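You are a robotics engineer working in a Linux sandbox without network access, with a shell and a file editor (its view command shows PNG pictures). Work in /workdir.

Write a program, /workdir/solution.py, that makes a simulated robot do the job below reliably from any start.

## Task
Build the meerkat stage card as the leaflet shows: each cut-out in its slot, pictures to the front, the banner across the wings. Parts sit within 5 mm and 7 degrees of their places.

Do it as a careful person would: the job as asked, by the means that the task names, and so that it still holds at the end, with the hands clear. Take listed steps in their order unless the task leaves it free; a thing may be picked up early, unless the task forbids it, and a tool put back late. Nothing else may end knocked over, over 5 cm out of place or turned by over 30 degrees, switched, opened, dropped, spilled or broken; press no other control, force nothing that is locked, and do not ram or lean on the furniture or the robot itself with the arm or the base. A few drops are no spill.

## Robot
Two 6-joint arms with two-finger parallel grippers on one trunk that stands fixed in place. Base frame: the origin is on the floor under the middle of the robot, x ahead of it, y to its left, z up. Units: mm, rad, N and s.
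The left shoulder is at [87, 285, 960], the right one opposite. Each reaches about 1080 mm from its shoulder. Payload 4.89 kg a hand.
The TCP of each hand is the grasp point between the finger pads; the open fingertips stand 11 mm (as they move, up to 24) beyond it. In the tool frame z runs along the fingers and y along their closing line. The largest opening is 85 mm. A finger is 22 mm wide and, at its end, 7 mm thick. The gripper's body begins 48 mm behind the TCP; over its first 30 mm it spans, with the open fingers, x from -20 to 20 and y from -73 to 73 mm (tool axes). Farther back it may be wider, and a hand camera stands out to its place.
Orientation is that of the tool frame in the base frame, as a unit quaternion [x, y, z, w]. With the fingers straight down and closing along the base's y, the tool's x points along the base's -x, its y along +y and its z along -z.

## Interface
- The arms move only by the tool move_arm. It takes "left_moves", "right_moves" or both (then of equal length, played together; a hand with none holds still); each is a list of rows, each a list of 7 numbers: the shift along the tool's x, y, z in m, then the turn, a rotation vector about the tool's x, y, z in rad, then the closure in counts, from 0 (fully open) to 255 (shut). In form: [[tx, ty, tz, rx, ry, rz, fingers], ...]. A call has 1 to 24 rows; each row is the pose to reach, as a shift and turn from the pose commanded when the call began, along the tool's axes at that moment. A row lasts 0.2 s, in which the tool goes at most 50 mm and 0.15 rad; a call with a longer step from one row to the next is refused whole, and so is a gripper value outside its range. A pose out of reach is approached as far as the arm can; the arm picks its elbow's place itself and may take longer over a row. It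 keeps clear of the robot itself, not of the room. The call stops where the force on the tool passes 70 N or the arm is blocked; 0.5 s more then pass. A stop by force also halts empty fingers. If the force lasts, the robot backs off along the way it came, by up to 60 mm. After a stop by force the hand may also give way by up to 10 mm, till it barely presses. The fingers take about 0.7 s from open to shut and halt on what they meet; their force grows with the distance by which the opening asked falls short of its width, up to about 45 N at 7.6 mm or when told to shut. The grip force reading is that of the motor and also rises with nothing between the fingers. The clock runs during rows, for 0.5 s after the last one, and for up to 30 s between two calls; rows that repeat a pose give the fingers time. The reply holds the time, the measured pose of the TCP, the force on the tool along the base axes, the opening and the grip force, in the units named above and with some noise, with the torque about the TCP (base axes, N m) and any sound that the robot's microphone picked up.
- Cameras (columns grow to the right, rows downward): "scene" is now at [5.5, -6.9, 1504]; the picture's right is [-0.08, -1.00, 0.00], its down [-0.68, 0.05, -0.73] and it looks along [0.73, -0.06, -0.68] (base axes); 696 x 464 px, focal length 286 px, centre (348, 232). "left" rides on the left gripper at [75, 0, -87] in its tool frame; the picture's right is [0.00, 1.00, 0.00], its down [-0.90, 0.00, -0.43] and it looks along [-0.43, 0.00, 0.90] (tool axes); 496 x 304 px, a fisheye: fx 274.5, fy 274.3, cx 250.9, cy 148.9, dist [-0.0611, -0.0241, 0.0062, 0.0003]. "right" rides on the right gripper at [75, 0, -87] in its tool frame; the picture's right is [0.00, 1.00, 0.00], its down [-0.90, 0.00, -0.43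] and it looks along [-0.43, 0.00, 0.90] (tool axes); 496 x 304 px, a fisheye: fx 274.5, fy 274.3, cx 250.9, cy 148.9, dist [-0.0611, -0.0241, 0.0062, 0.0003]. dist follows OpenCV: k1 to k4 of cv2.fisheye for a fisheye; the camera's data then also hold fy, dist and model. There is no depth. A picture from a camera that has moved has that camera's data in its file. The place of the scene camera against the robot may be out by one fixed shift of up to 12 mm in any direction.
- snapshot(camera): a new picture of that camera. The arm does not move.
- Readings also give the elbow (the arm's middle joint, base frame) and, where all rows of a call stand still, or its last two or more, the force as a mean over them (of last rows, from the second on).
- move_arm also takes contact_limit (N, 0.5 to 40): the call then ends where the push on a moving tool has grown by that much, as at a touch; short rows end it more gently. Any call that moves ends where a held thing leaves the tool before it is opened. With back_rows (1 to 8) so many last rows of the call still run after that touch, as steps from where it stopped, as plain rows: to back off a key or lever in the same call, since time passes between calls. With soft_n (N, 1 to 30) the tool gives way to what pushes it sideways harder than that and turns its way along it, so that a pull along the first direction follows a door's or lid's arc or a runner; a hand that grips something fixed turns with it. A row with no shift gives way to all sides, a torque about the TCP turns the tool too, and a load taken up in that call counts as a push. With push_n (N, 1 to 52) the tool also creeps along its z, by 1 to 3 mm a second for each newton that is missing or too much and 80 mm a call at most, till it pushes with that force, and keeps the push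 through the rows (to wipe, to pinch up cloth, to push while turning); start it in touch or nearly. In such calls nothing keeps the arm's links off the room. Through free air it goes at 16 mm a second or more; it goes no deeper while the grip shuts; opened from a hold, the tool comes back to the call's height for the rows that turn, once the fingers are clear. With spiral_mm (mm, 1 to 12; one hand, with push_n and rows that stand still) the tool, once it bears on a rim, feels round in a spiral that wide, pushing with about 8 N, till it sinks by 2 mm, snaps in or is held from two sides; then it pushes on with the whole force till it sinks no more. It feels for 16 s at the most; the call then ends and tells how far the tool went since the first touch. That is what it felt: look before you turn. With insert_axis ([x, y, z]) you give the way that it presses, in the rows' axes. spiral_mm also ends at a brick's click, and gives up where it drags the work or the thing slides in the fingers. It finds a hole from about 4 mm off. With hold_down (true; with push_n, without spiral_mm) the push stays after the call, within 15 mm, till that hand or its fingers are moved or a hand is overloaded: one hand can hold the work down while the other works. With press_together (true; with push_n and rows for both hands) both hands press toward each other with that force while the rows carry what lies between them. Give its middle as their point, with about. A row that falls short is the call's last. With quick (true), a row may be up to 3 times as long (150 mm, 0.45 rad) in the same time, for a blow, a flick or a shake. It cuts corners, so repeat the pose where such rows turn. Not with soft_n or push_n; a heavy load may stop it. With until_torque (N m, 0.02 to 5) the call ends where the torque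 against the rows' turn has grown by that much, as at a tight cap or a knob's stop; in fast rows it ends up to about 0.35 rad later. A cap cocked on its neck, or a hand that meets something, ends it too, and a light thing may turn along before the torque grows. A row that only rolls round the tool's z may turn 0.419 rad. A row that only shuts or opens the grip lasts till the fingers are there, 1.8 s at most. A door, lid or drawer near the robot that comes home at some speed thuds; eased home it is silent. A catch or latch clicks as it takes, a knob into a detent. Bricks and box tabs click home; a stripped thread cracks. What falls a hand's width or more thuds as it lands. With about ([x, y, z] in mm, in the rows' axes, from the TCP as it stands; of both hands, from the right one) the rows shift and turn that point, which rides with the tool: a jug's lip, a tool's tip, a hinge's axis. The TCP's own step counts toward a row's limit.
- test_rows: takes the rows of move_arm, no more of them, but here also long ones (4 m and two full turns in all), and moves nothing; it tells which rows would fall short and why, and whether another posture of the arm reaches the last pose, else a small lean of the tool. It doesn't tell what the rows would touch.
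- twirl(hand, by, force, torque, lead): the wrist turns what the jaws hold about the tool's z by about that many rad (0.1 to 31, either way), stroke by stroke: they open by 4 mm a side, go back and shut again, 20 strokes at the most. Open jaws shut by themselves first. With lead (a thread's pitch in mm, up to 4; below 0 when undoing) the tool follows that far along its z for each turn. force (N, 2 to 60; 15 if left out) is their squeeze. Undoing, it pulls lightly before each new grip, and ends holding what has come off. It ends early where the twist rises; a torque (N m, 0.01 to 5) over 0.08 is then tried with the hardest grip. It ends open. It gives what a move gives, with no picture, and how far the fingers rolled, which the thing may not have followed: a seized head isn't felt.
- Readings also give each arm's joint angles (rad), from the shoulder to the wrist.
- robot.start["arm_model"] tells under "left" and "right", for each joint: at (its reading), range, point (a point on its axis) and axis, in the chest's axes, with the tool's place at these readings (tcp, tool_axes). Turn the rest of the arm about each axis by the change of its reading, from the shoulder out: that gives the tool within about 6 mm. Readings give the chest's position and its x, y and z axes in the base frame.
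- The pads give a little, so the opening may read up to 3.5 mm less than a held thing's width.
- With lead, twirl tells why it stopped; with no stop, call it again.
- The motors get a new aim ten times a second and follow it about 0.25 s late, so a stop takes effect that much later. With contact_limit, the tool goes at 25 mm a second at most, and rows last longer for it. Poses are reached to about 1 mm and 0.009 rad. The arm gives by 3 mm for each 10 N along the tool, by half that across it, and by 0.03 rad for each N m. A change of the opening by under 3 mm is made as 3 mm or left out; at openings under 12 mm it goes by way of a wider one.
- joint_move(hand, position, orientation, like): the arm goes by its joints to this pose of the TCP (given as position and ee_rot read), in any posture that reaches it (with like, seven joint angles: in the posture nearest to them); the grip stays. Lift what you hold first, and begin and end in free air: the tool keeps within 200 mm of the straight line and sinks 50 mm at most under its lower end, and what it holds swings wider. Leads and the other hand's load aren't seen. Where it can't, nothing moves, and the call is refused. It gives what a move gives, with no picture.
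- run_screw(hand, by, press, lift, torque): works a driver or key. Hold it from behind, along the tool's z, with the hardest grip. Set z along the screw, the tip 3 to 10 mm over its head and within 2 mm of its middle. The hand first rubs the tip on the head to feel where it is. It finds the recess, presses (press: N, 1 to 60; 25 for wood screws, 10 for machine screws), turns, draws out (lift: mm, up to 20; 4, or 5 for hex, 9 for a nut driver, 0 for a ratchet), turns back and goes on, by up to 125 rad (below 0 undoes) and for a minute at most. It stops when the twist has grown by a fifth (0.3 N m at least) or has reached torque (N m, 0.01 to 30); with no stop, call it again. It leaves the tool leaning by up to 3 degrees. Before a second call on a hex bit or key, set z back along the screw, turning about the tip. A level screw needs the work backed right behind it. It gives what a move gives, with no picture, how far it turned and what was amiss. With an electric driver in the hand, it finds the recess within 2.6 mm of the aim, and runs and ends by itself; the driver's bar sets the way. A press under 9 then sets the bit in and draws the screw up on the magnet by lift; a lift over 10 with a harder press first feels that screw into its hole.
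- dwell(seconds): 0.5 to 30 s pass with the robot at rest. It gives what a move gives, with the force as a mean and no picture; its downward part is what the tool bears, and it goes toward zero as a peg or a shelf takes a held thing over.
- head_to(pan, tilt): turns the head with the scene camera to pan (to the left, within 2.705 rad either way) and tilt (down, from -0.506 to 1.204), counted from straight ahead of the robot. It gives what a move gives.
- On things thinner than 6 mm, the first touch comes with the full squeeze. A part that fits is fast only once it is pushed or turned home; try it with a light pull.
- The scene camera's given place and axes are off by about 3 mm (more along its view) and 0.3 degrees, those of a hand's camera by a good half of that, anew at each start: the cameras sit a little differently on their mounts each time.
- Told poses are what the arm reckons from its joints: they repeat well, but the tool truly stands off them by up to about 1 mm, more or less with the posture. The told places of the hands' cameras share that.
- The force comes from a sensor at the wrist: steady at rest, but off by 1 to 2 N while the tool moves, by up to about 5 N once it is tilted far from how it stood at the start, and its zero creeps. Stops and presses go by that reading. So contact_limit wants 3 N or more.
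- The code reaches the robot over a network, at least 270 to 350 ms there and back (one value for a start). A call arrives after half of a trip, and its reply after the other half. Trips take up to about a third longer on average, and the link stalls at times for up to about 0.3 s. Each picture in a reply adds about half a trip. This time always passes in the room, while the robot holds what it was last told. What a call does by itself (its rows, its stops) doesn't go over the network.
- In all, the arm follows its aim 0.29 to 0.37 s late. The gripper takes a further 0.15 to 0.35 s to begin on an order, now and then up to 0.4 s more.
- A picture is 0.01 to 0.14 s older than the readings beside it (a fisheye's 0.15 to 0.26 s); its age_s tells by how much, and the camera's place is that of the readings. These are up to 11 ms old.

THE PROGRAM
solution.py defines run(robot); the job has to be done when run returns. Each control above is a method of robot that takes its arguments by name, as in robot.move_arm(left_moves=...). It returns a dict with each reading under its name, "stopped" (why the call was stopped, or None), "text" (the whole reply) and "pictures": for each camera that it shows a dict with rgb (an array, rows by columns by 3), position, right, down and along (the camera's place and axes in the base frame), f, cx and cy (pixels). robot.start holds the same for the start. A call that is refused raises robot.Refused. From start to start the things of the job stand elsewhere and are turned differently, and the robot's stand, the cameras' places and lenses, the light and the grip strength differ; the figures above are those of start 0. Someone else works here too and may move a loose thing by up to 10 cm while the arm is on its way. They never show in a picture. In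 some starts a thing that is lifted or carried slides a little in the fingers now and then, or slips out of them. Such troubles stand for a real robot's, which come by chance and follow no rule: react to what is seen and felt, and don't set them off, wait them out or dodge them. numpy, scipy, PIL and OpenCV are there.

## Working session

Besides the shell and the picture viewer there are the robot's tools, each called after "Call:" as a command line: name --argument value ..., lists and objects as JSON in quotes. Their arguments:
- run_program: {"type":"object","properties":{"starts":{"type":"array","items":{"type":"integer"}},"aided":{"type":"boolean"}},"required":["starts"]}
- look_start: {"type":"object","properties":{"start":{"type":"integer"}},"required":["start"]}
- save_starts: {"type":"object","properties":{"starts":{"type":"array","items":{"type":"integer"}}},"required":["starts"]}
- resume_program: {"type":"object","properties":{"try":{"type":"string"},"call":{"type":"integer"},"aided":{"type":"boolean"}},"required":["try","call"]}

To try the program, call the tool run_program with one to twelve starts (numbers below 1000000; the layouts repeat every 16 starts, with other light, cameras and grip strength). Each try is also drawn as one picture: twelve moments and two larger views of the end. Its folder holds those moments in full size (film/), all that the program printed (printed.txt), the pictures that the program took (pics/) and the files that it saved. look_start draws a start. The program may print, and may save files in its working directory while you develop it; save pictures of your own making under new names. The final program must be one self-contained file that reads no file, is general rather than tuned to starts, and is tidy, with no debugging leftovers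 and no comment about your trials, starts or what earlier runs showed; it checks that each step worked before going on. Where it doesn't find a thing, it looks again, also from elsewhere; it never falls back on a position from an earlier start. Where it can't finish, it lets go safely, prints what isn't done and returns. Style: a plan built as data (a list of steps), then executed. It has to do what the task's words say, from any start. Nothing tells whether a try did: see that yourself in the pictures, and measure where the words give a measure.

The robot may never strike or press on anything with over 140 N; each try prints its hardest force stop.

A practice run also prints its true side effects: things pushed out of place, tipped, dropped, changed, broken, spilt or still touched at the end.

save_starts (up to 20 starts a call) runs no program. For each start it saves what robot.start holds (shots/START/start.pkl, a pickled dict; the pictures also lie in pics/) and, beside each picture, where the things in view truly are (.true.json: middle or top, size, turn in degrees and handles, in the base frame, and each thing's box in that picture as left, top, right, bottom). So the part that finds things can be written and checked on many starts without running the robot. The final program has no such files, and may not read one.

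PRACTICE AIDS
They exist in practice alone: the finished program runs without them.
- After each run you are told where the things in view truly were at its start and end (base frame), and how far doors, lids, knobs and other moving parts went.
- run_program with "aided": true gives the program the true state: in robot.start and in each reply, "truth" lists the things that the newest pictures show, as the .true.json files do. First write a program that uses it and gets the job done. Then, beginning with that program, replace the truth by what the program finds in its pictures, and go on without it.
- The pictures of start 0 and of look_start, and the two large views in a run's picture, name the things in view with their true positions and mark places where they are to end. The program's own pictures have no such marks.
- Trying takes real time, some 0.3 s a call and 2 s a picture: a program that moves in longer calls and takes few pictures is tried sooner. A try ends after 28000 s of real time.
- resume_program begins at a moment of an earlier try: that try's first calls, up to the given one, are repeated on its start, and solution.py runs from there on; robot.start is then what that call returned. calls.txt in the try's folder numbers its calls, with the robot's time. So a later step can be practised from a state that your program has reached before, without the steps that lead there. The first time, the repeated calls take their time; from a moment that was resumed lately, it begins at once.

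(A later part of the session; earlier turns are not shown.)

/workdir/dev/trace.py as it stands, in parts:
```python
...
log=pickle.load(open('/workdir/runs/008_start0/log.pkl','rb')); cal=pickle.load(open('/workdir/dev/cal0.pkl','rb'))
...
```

View /workdir/pics/a.png

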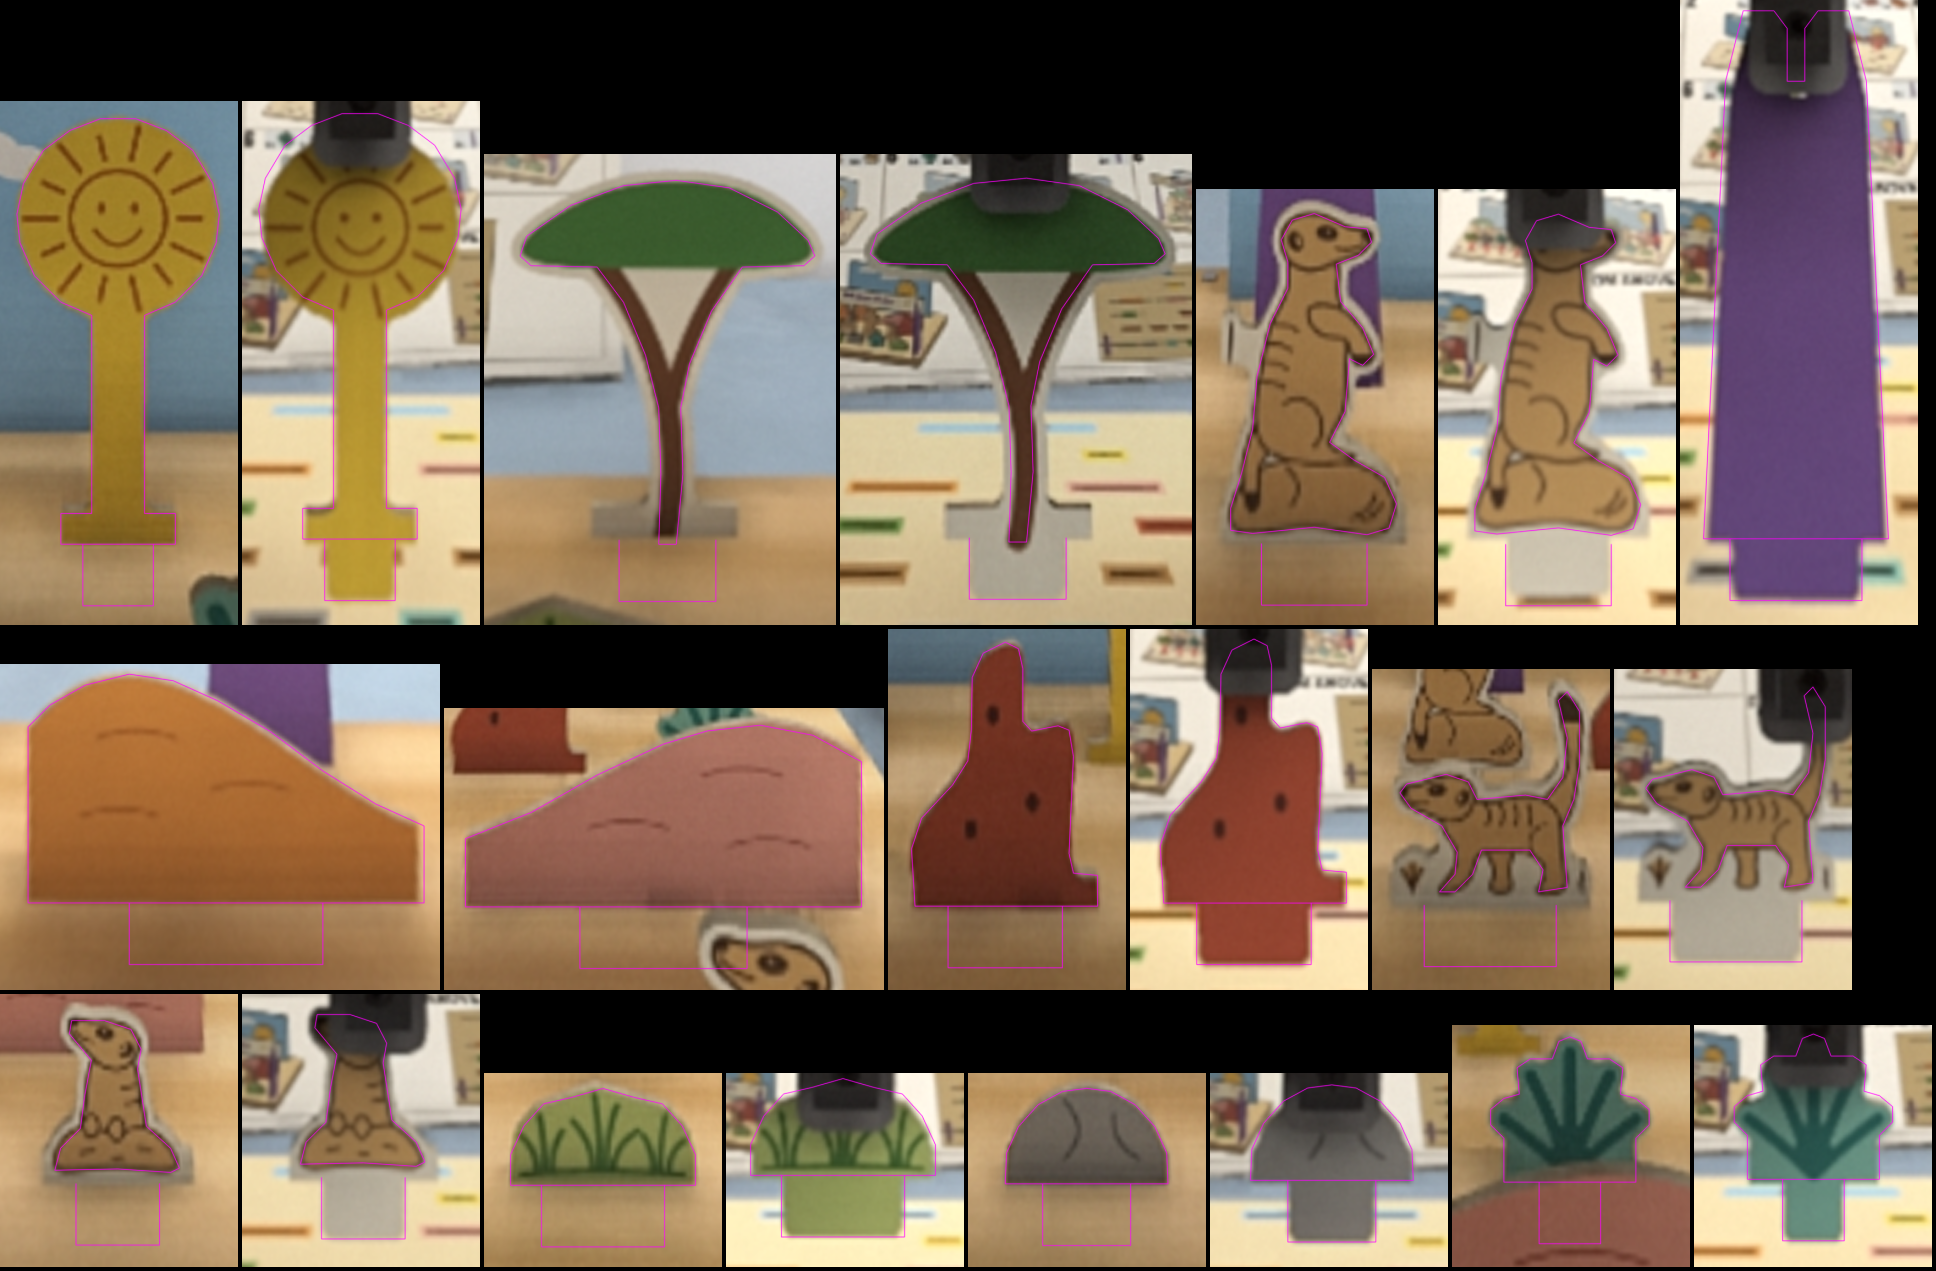

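```bash
mkdir -p /workdir/src; cd /workdir; cat > src/a_kit.py <<'EOF'
"""Builds the meerkat stage card.

The plinth, the racks and the cut-outs are found by matching their outlines in
the pictures.  A plan of steps in the leaflet's order is then made and carried
out.  One hand carries a cut-out and sees it edge-on over its slot, the other
looks at its face; the last fraction of a millimetre is found by feel.

Units are mm, rad and N.  Poses are 4 x 4 matrices.  A flat thing's own frame
has u to the right, v up its face and n out of its face; a cut-out's origin is
in the middle of its shoulders, the plinth's and a rack's in the middle of the top.
"""
from dataclasses import dataclass, field

import cv2
import numpy as np
from scipy.ndimage import gaussian_filter1d
from scipy.optimize import least_squares
from scipy.spatial.transform import Rotation


# ------------------------------------------------------------------ the kit

def mirrored(half):
    return [(-u, v) for u, v in half] + [(u, v) for u, v in half[::-1] if u]


@dataclass
class Shape:
    tab: float              # width of the tab
    tint: tuple             # log(red / green), log(blue / green), against the plinth's top
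    figure: list            # outline of the coloured figure, clockwise
    margin: float = 0.0     # white card around the figure
    dyed: bool = False      # its cut edges have its colour


THICKNESS = 3.0
TAB_DEPTH = 14.0
SHAPES = {
    "sky": Shape(90, (-0.45, 0.50), mirrored([(95, 0), (95, 106), (93, 110), (89, 112)])),
    "sun": Shape(16, (0.10, -0.90), mirrored([
        (13, 0), (13, 7), (6, 7), (6, 52), (13, 55), (19, 61), (22.3, 68.5), (23, 75), (21.5, 82),
        (17, 89.5), (11, 94), (4, 96.7)])),
    "high dune": Shape(44, (0.40, -0.60), [
        (-45, 0), (-45, 40), (-40, 45), (-32, 49.5), (-22, 52), (-12, 50.5), (-2, 46), (10, 39),
        (22, 30), (34, 22.5), (45, 17.5), (45, 0)]),
    "low dune": Shape(38, (0.35, 0.10), [
        (-45, 0), (-45, 15.5), (-30, 21.5), (-15, 30), (0, 37), (10, 40), (22, 41.3), (34, 39),
        (45, 33), (45, 0)]),
    "tree": Shape(22, (-0.45, -0.45), [
        (-2, -1), (-1.5, 15), (-2, 30), (-5, 42), (-10, 54), (-16, 62), (-31, 62.3), (-33.5, 64.5),
        (-32, 69), (-22, 76), (-10, 80.5), (2, 81.7), (14, 80), (25, 74.5), (32, 68), (33.5, 64.5),
        (31, 62.3), (17, 62), (10, 52), (5, 40), (3, 30), (3.5, 15), (2, -1)], 2.5),
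    "termite mound": Shape(26, (0.75, -0.15), [
        (-20.5, 0), (-21.3, 13), (-19, 20), (-12, 27.5), (-8.5, 33), (-7.7, 40), (-7.5, 52),
        (-5, 57.5), (0, 60), (3, 58.5), (4, 54), (4, 42), (6, 39.8), (12, 41), (14.5, 40),
        (15.5, 34), (14.5, 12), (15.5, 7.5), (21, 7), (21, 0)]),
    "trotting meerkat": Shape(30, (0.22, -0.30), [
        (-11.5, 3), (-8, 7), (-7.5, 12), (-11, 18), (-18, 22), (-20.5, 25.5), (-19, 27.5),
        (-10, 29.7), (-5, 28), (-3, 24), (8, 25), (13, 24), (16.5, 29), (17.5, 38), (15.5, 46.5),
        (17.5, 48.5), (20.3, 44), (20.3, 32), (19, 24), (16.5, 18), (17.5, 4), (11, 3), (12, 8),
        (9, 12.5), (-2, 12.5), (-4, 7), (-8, 3)], 2.5),
    "standing meerkat": Shape(24, (0.22, -0.30), [
        (-19, 3), (-19, 8), (-16.5, 16), (-14, 26), (-13, 38), (-10, 50), (-6, 58), (-6, 64),
        (-7.5, 69), (-5, 73.5), (0, 75), (7, 72), (12, 71.5), (13, 68.5), (10, 65.5), (5, 63.5),
        (6, 55), (11, 49), (13.5, 43), (11, 40.5), (8, 42), (7, 30), (3.5, 23), (9, 19), (16, 15),
        (18.7, 9), (17, 3.5), (12, 2), (0, 3.7), (-14, 2.3)], 2.5),
    "meerkat pup": Shape(19, (0.22, -0.30), [
        (-14.3, 3), (-13, 8), (-8.5, 12.5), (-7.5, 20), (-6, 28), (-11, 34), (-10.5, 37), (-3, 37),
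        (3, 35), (5.3, 30.5), (4.5, 26), (6.5, 13), (12, 8), (14, 3.5), (12, 2.5), (0, 3.3)], 2.5),
    "grass": Shape(28, (-0.15, -0.40), mirrored([
        (21, 0), (21, 7), (18, 13.5), (13.5, 18.5), (7, 20), (0, 22)])),
    "boulder": Shape(20, (0.0, 0.12), mirrored([
        (18.5, 0), (18.2, 7), (15.5, 13), (11, 18), (5.5, 21), (0, 21.7)])),
    "aloe": Shape(14, (-0.55, 0.10), mirrored([
        (15, 0), (15, 10), (18, 13), (18, 16.5), (15, 19), (11.5, 20), (12, 26), (9, 28), (4, 28),
        (2.5, 32), (0, 33)])),
    "wing": Shape(30, (0.35, 0.75), mirrored([
        (21, 0), (16, 104), (12, 120), (5, 120), (2, 116), (2, 104)]), dyed=True),
    "banner": Shape(0, (0.0, 0.08), mirrored([
        (105.5, -14), (107.5, -9), (107.5, 0), (112.5, 0), (112.5, -9), (114.5, -14), (124, -14),
        (124, 24)])[::1]),
}

# The leaflet, in its order: the shape, its place on the plinth (u, v, height) and its turn.
LEAFLET = [
    ("sky", (0, 78, 0), 0), ("sun", (48, 50, 0), 0),
    ("high dune", (-48, 22, 0), 0), ("low dune", (48, 22, 0), 0),
    ("termite mound", (68, -6, 0), 0), ("tree", (-58, -6, 0), 0),
    ("trotting meerkat", (-56, -34, 0), 0), ("meerkat pup", (46, -34, 0), 0),
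    ("standing meerkat", (0, -34, 0), 0),
    ("boulder", (-24, -64, 0), 0), ("aloe", (22, -64, 0), 0),
    ("grass", (-70, -64, 0), 0), ("grass", (70, -64, 0), 0),
    ("wing", (-110, -64, 0), np.pi / 2), ("wing", (110, -64, 0), -np.pi / 2),
    ("banner", (0, -64, 104), 0),
]
PLINTH_SIZE = (250, 190)
SLOT_FRAME = (6, 10)        # the printed frame of a slot: how much longer than the tab, how wide
RACK_SIZES = [(200, 280), (280, 180)]
RACK_TINT = (0.18, -0.25)


# ----------------------------------------------------------------- geometry

UP = np.array([0.0, 0.0, 1.0])


def turn(vector):
    return Rotation.from_rotvec(vector).as_matrix()


def turn_of(matrix):
    return Rotation.from_matrix(matrix[:3, :3]).as_rotvec()


def pose(position=(0, 0, 0), axes=np.eye(3)):
    result = np.eye(4)
    result[:3, :3], result[:3, 3] = axes, position
    return result


def shift(u=0.0, v=0.0, n=0.0, angle=0.0):
    """A shift along a frame's axes with a turn about the third."""
    return pose((u, v, n), turn((0, 0, angle)))


def small_move(x):
    """Three shifts in mm and three turns in mrad, as a pose."""
    return pose(x[:3], turn(np.asarray(x[3:6]) / 1000))


def inverse(frame):
    return pose(-frame[:3, :3].T @ frame[:3, 3], frame[:3, :3].T)


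def apply(frame, points):
    return np.asarray(points, float) @ frame[:3, :3].T + frame[:3, 3]


def lifted(frame, height):
    return pose(height * UP) @ frame


def upright(u, v, height=0.0, angle=0.0):
    """A card standing on a level top, in the frame of that top."""
    return shift(u, v, height, angle) @ pose(axes=turn((np.pi / 2, 0, 0)))


def flat(points, n=0.0):
    return np.column_stack([points, np.broadcast_to(n, len(points))])


def rectangle(width, height, u=0.0, v=0.0):
    return [(u + a * width / 2, v + b * height / 2) for a, b in ((-1, -1), (-1, 1), (1, 1), (1, -1))]


def edge_points(polygon, spacing, closed=True, inset=0.0):
    """Points along a clockwise outline, with their outward normals."""
    corners = np.array(polygon, float)
    points, normals = [], []
    for a, b in list(zip(corners, np.roll(corners, -1, 0)))[:None if closed else -1]:
        length = np.linalg.norm(b - a)
        along = (b - a) / length
        count = max(1, round((length - 2 * inset) / spacing))
        for k in range(count):
            points.append(a + along * (inset + (length - 2 * inset) * (k + 0.5) / count))
            normals.append((-along[1], along[0]))
    return np.array(points), np.array(normals)
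EOF
cat > src/b_card.py <<'EOF'


class Outline:
    """What is derived from a shape: its area and its edges."""
    CORNER = np.array([-130.0, -20.0])

    def __init__(self, shape):
        self.shape = shape
        figure = np.array(shape.figure, float)
        self.top = figure[:, 1].max() + shape.margin
        coloured = self._filled(figure)
        self.area = coloured
        if shape.margin:
            foot = max(shape.tab / 2 + 6, np.abs(figure[figure[:, 1] < 10, 0]).max() + shape.margin)
            self.area = cv2.dilate(coloured, cv2.getStructuringElement(cv2.MORPH_ELLIPSE, (11, 11)))
            self.area |= self._filled(rectangle(2 * foot, 7, 0, 3.5))
        points, normals = edge_points(figure, max(1.5, cv2.arcLength(np.float32(figure), True) / 130))
        real = (np.abs(points[:, 1]) > 0.1) | (np.abs(points[:, 0]) > shape.tab / 2 + 1)
        self.points, self.normals = points[real], normals[real]
        if shape.tab:
            self.area = self.area | self._filled(rectangle(shape.tab, TAB_DEPTH, 0, -TAB_DEPTH / 2))
            half = shape.tab / 2
            for side, spacing in (([(half, 0), (half, -TAB_DEPTH)], 0.5),
                                  ([(half, -TAB_DEPTH), (-half, -TAB_DEPTH)], 2.0),
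                                  ([(-half, -TAB_DEPTH), (-half, 0)], 0.5)):
                points, normals = edge_points(side, spacing, closed=False, inset=2)
                self.points = np.vstack([self.points, points])
                self.normals = np.vstack([self.normals, normals])
        self.cells = self._grid(self.area, 2)
        self.cloud = flat(self._grid(self.area, 5))
        self.cloud = np.vstack([self.cloud, flat(self.points + shape.margin * self.normals)])
        inner = self._grid(cv2.erode(coloured, np.ones((7, 7), np.uint8)), 2)
        inner = inner[inner[:, 1] > 3]
        self.inner = inner[::max(1, len(inner) // 40)]

    def _filled(self, polygon):
        image = np.zeros((300, 520), np.uint8)
        return cv2.fillPoly(image, [np.int32(np.round((np.array(polygon) - self.CORNER) * 2))], 1)

    def _grid(self, image, spacing):
        rows, columns = np.nonzero(image[::2 * spacing, ::2 * spacing])
        return np.column_stack([columns, rows]) * spacing + self.CORNER

    def covers(self, points):
        cell = np.clip(np.round((points[:, :2] - self.CORNER) * 2), 0, (519, 299)).astype(int)
        return self.area[cell[:, 1], cell[:, 0]] > 0


OUTLINES = {name: Outline(shape) for name, shape in SHAPES.items()}


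# -------------------------------------------------------- reach and clearance

FINGERTIP = 24.0            # the shut fingertips stand this far beyond the TCP
PAD = (11.0, 37.0)          # a pad's half width and its length
OPEN_GAP = 15.0             # the opening with which a card is approached and left
CAMERA_PLACE = np.array([75.0, 0.0, -87.0])
CAMERA_TILT = np.radians(25.5)
FINGERS_DOWN = np.diag([-1.0, 1.0, -1.0])


def hand_boxes():
    """The hand at OPEN_GAP as boxes in the tool frame: middles and half sizes."""
    spans = [(0, 7, 11, 14), (7, 42, 11, 20), (42, 115, 19, 26), (95, 115, 19, 48), (113, 180, 39, 43),
             (180, 330, 60, 60), (90, 100, 14, 66), (100, 108, 14, 58)]
    spans += [(back, back + 6, 14, 28 + 0.8 * (back - 42)) for back in range(42, 90, 6)]
    boxes = [((0, 0, FINGERTIP - (a + b) / 2), (x, y, (b - a) / 2)) for a, b, x, y in spans]
    boxes += [((-42, 0, -104), (15, 18, 20)), ((66, 0, -98), (30, 20, 22))]
    return tuple(np.array(column, float) for column in zip(*boxes))


BOX_MIDDLES, BOX_HALVES = hand_boxes()


def clearance(tool, points, floor):
    """The least distance of the hand from the points and from a level floor."""
    lowest = (apply(tool, BOX_MIDDLES)[:, 2] - BOX_HALVES @ np.abs(tool[2, :3])).min()
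    local = apply(inverse(tool), points)
    local = local[(np.abs(local[:, 1]) < 90) & (np.abs(local[:, 0]) < 115) & (local[:, 2] < 45)]
    if not len(local):
        return lowest - floor
    outside = np.maximum(np.abs(local[:, None] - BOX_MIDDLES) - BOX_HALVES, 0)
    return min(lowest - floor, np.sqrt((outside ** 2).sum(-1).min()))


class Reach:
    """How far a tool pose lies within an arm's reach, from the arm's model."""

    def __init__(self, start, side):
        model = start["arm_model"][side]
        point = np.array(model["point"]) + start["chest position"]
        self.base = point[0]
        across = np.array(model["axis"][1])
        wrist = point[6] + model["tool_axes"][2] * np.dot(point[5] - point[6], model["tool_axes"][2]) \
            if False else point[6] + np.array(model["tool_axes"][2]) * np.dot(point[5] - point[6], model["tool_axes"][2])
        self.offset = (wrist - self.base) @ across
        self.span = sum(np.linalg.norm(np.cross(point[b] - point[a], across)) for a, b in ((1, 3), (3, 4)))
        self.knuckle = np.linalg.norm(wrist - point[5])
        self.hand = np.linalg.norm(model["tcp"] + np.array(start["chest position"]) - wrist)

    def __call__(self, tool):
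        wrist = tool[:3, 3] - self.hand * tool[:3, 2] - self.base
        heading = np.arctan2(wrist[1], wrist[0]) - np.arcsin(self.offset / np.hypot(*wrist[:2]))
        across = np.array([-np.sin(heading), np.cos(heading), 0.0])
        knuckle = np.cross(tool[:3, 2], across)
        if np.linalg.norm(knuckle) < 0.3:
            return -np.inf
        end = wrist - self.offset * across - self.knuckle * knuckle / np.linalg.norm(knuckle)
        return self.span - np.linalg.norm(end)
EOF
cat > dev/plan0.py <<'EOF'
import sys,pickle,json,time
exec(open('/workdir/src/a_kit.py').read()+open('/workdir/src/b_card.py').read())
np.set_printoptions(precision=1,suppress=True,linewidth=200)
st=pickle.load(open('/workdir/shots/0/start.pkl','rb'))
RE={s:Reach(st,s) for s in('left','right')}
print(vars(RE['left']),vars(RE['right']))
G=pose(axes=turn((0,0,-np.pi/2))@FINGERS_DOWN)
for p in [(862,91,875),(902,159,885),(869,-5,875),(860,235,861),(915,275,1030),(915,255,1040)]: print(p,RE['left'](pose(p)@G))
def grasps(name):
    o=OUTLINES[name]; out=[]
    for t in np.radians(np.arange(-70,71,10)):
        back=np.array([-np.sin(t),np.cos(t)]); side=np.array([np.cos(t),np.sin(t)])
        a=o.cells@side; b=o.cells@back
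        for c in np.arange(np.ceil(a.min()/4)*4+4,a.max()-3,4 if name not in('sky','banner') else 12):
            strip=np.sort(b[abs(a-c)<=PAD[0]])[::-1]
            for area in (180,300):
                if len(strip)<=area//4: continue
                tip=strip[area//4]
                if strip[0]-tip>30 or b[abs(a-c)<22].max()-tip>55: continue
                q=c*side+tip*back
                for cam in(1,-1):
                    z=np.r_[-back,0]; x=np.r_[cam*side,0]
                    out.append((np.degrees(t),q,area,cam,pose(np.r_[q+FINGERTIP*back,0],np.column_stack([x,np.cross(z,x),z]))))
    return out
RACK={'sky':[(915,275)],'sun':[(860,235)],'high dune':[(805,-335)],'low dune':[(750,230)],'tree':[(860,-240)],'termite mound':[(805,275)],'trotting meerkat':[(750,330)],'standing meerkat':[(805,337)],'meerkat pup':[(695,213)],'grass':[(695,335),(805,-225)],'boulder':[(695,275)],'aloe':[(805,213)],'wing':[(860,335),(860,-350)],'banner':[(750,-295)]}
parts=[];used={}
PL=shift(820,0,758,-np.pi/2)
for n,p,a in LEAFLET:
    k=used[n]=used.get(n,-1)+1; x,y=RACK[n][k]
    parts.append([n,shift(x,y,758,-np.pi/2)@upright(0,0),PL@upright(*p,a)])
for i,(n,src,dst) in enumerate(parts):
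    cloud=np.vstack([apply(q[2] if j<i else q[1],OUTLINES[q[0]].cloud) for j,q in enumerate(parts) if j!=i])
    gs=[g for g in grasps(n) if abs(g[0])<15 or g[3]*g[0]>0]
    C=np.array([[min(clearance(lifted(f@g[4],h),cloud,758) for h in(0,15,30,50)) for f in(src,dst)] for g in gs])-0
    line=n+': '
    for dx,dy in[(0,0),(0,50),(0,-50),(50,0),(50,50),(50,-50)]:
        D=pose((dx,dy,0)); best=None
        for s in RE:
            for g,c in zip(gs,C):
                r=min(RE[s](lifted(D@f@g[4],22)) for f in(src,dst))
                if r<5: continue
                sc=min(c.min(),9)-abs(g[0])/40-abs(g[1][0])/30+(g[2]>200)*1.5
                if best is None or sc>best[0]: best=(sc,s,g,c,r)
        if best: _,s,g,c,r=best; line+='\n    %s %s t%d %s a%d c%s r%d'%((dx,dy),s[0],round(g[0]),g[1],g[2],c,r)
        else: line+='\n    %s none'%((dx,dy),)
    print(line.replace('\n   ',' |'))
EOF
time python3 dev/plan0.py
```

```text
{'base': array([ 60.1, 419.8, 960. ]), 'offset': np.float64(-133.98992472556762), 'span': np.float64(816.9099662337877), 'knuckle': np.float64(100.01339142900319), 'hand': np.float64(242.1059399461806)} {'base': array([  60.1, -420.2,  960. ]), 'offset': np.float64(133.9797479820756), 'span': np.float64(816.9633651484605), 'knuckle': np.float64(100.00936956109055), 'hand': np.float64(242.10028435344648)}
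(862, 91, 875) 44.50618343470512
(902, 159, 885) 27.899401469905797
(869, -5, 875) -2.0683024330397757
(860, 235, 861) 92.68228735246248
(915, 275, 1030) -1.5797647231081555
(915, 255, 1040) -8.76440884672843
sky:  | (0, 0) l t20 [  1.9 100. ] a300 c[36.7 96.2] r9 | (0, 50) l t10 [ 2.8 99.5] a300 c[41.1 97.6] r7 | (0, -50) l t30 [  6.3 101. ] a300 c[31.7 95.5] r8 | (50, 0) l t50 [ -5.9 104.1] a300 c[17.7 95.7] r7 | (50, 50) l t50 [ 31.4 104.2] a300 c[25.9 95.7] r5 | (50, -50) l t60 [-24.1 106.3] a300 c[17.5 52. ] r8
sun:  | (0, 0) l t20 [ 1.9 88.3] a180 c[50.3  8. ] r18 | (0, 50) l t10 [ 1.7 82.6] a300 c[52.9  8. ] r18 | (0, -50) l t30 [ 4.2 88.7] a180 c[34.   4.3] r17 | (50, 0) l t40 [-1.7 82.9] a300 c[9.8 0. ] r11 | (50, 50) l t30 [ 4.2 88.7] a180 c[34.   4.3] r8 | (50, -50) l t50 [-0.8 84.2] a300 c[0.4 0. ] r7
high dune:  | (0, 0) r t-10 [-29.2  41.9] a180 c[3.8 4. ] r15 | (0, 50) l t40 [-21.1  43.8] a180 c[ 8.7 10.5] r15 | (0, -50) r t0 [-20.  38.] a300 c[7. 4.] r20 | (50, 0) r t-20 [-1.8 30.3] a300 c[0. 0.] r7 | (50, 50) r t-30 [-1.2 29.9] a300 c[0. 0.] r5 | (50, -50) r t-10 [ 1.1 29.4] a300 c[0. 0.] r8
low dune:  | (0, 0) r t-30 [32.  23.4] a300 c[17.9  9.3] r79 | (0, 50) r t-30 [32.  23.4] a300 c[17.9  9.3] r49 | (0, -50) r t-30 [32.  23.4] a300 c[17.9  9.3] r108 | (50, 0) r t-30 [32.  23.4] a300 c[17.9  9.3] r37 | (50, 50) r t-30 [32.  23.4] a300 c[17.9  9.3] r8 | (50, -50) r t-30 [32.  23.4] a300 c[17.9  9.3] r65
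termite mound:  | (0, 0) l t0 [ 0. 36.] a300 c[29.   8.2] r19 | (0, 50) l t0 [ 0. 36.] a300 c[29.   8.2] r45 | (0, -50) l t10 [ 1.7 36.3] a300 c[17.7  8.1] r17 | (50, 0) l t20 [ 5.1 44.6] a180 c[10.2 10.7] r20 | (50, 50) l t10 [ 1.7 36.3] a300 c[17.7  8.1] r23 | (50, -50) r t-50 [-0.  31.3] a300 c[18.1  8. ] r9
tree:  | (0, 0) r t0 [ 0. 70.] a300 c[50.1 22.9] r18 | (0, 50) r t-10 [ 0.2 70. ] a300 c[31.9 24.1] r18 | (0, -50) r t0 [ 0. 70.] a300 c[50.1 22.9] r44 | (50, 0) r t-20 [ 0.2 70.7] a300 c[33.7 24.2] r23 | (50, 50) r t-30 [-0.3 71.5] a300 c[16.6 23.4] r22 | (50, -50) r t-10 [ 0.2 70. ] a300 c[31.9 24.1] r23
trotting meerkat:  | (0, 0) r t-50 [14.3 32.8] a180 c[24.4  5.4] r42 | (0, 50) l t-50 [14.3 32.8] a180 c[24.4  5.4] r11 | (0, -50) r t-50 [14.3 32.8] a180 c[24.4  5.4] r74 | (50, 0) r t-60 [13.6 35.6] a180 c[21.2  3.6] r7 | (50, 50) l t0 [ 0. 16.] a300 c[9.2 0. ] r83 | (50, -50) r t-50 [14.3 32.8] a180 c[24.4  5.4] r33
meerkat pup:  | (0, 0) l t10 [-3.7 20.8] a300 c[18.9  9.1] r84 | (0, 50) l t10 [-3.7 20.8] a300 c[18.9  9.1] r108 | (0, -50) l t10 [-3.7 20.8] a300 c[18.9  9.1] r58 | (50, 0) l t10 [-3.7 20.8] a300 c[18.9  9.1] r40 | (50, 50) l t10 [-3.7 20.8] a300 c[18.9  9.1] r63 | (50, -50) l t10 [-3.7 20.8] a300 c[18.9  9.1] r15
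standing meerkat:  | (0, 0) l t0 [ 0. 62.] a300 c[11.2 14.3] r74 | (0, 50) l t0 [ 0. 62.] a300 c[11.2 14.3] r97 | (0, -50) l t0 [ 0. 62.] a300 c[11.2 14.3] r48 | (50, 0) l t0 [ 0. 62.] a300 c[11.2 14.3] r30 | (50, 50) l t0 [ 0. 62.] a300 c[11.2 14.3] r53 | (50, -50) l t0 [ 0. 62.] a300 c[11.2 14.3] r6
boulder:  | (0, 0) l t0 [-4. 12.] a180 c[12.   3.6] r122 | (0, 50) l t0 [-4. 12.] a180 c[12.   3.6] r146 | (0, -50) l t0 [-4. 12.] a180 c[12.   3.6] r96 | (50, 0) l t0 [-4. 12.] a180 c[12.   3.6] r78 | (50, 50) l t0 [-4. 12.] a180 c[12.   3.6] r100 | (50, -50) l t0 [-4. 12.] a180 c[12.   3.6] r54
aloe:  | (0, 0) l t-20 [ 4.7 13. ] a300 c[9.2 9.2] r39 | (0, 50) l t-20 [ 4.7 13. ] a300 c[9.2 9.2] r70 | (0, -50) l t-20 [ 4.7 13. ] a300 c[9.2 9.2] r7 | (50, 0) l t-10 [10.7 14.6] a180 c[12.7  8.2] r22 | (50, 50) l t-20 [ 4.7 13. ] a300 c[9.2 9.2] r28 | (50, -50) r t-30 [-0.1 15.8] a300 c[10.3  9.7] r9
grass:  | (0, 0) l t20 [-0.4 12.9] a180 c[9.2 9.2] r181 | (0, 50) l t20 [-0.4 12.9] a180 c[9.2 9.2] r197 | (0, -50) l t20 [-0.4 12.9] a180 c[9.2 9.2] r163 | (50, 0) l t20 [-0.4 12.9] a180 c[9.2 9.2] r134 | (50, 50) l t20 [-0.4 12.9] a180 c[9.2 9.2] r149 | (50, -50) l t20 [-0.4 12.9] a180 c[9.2 9.2] r116
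grass:  | (0, 0) r t0 [0. 8.] a300 c[8. 8.] r142 | (0, 50) r t0 [0. 8.] a300 c[8. 8.] r119 | (0, -50) r t0 [0. 8.] a300 c[8. 8.] r163 | (50, 0) r t0 [0. 8.] a300 c[8. 8.] r97 | (50, 50) r t0 [0. 8.] a300 c[8. 8.] r75 | (50, -50) r t0 [0. 8.] a300 c[8. 8.] r113
wing:  | (0, 0) l t0 [  0. 104.] a300 c[104.   58.9] r98 | (0, 50) l t0 [  0. 104.] a300 c[104.   58.9] r101 | (0, -50) l t0 [  0. 104.] a300 c[104.   58.9] r91 | (50, 0) l t0 [  0. 104.] a300 c[104.   58.9] r49 | (50, 50) l t0 [  0. 104.] a300 c[104.   58.9] r52 | (50, -50) l t0 [  0. 104.] a300 c[104.   58.9] r43
wing:  | (0, 0) r t0 [  0. 104.] a300 c[104. 104.] r99 | (0, 50) r t0 [  0. 104.] a300 c[104. 104.] r93 | (0, -50) r t0 [  0. 104.] a300 c[104. 104.] r102 | (50, 0) r t0 [  0. 104.] a300 c[104. 104.] r50 | (50, 50) r t0 [  0. 104.] a300 c[104. 104.] r45 | (50, -50) r t0 [  0. 104.] a300 c[104. 104.] r53
banner:  | (0, 0) r t0 [ 0. 12.] a300 c[12. 97.] r86 | (0, 50) r t0 [ 0. 12.] a300 c[12. 97.] r60 | (0, -50) r t0 [ 0. 12.] a300 c[12. 97.] r110 | (50, 0) r t0 [ 0. 12.] a300 c[12. 97.] r44 | (50, 50) r t0 [ 0. 12.] a300 c[12. 97.] r19 | (50, -50) r t0 [ 0. 12.] a300 c[12. 97.] r67
real	0m27.513s
user	0m27.059s
sys	0m0.367s
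```

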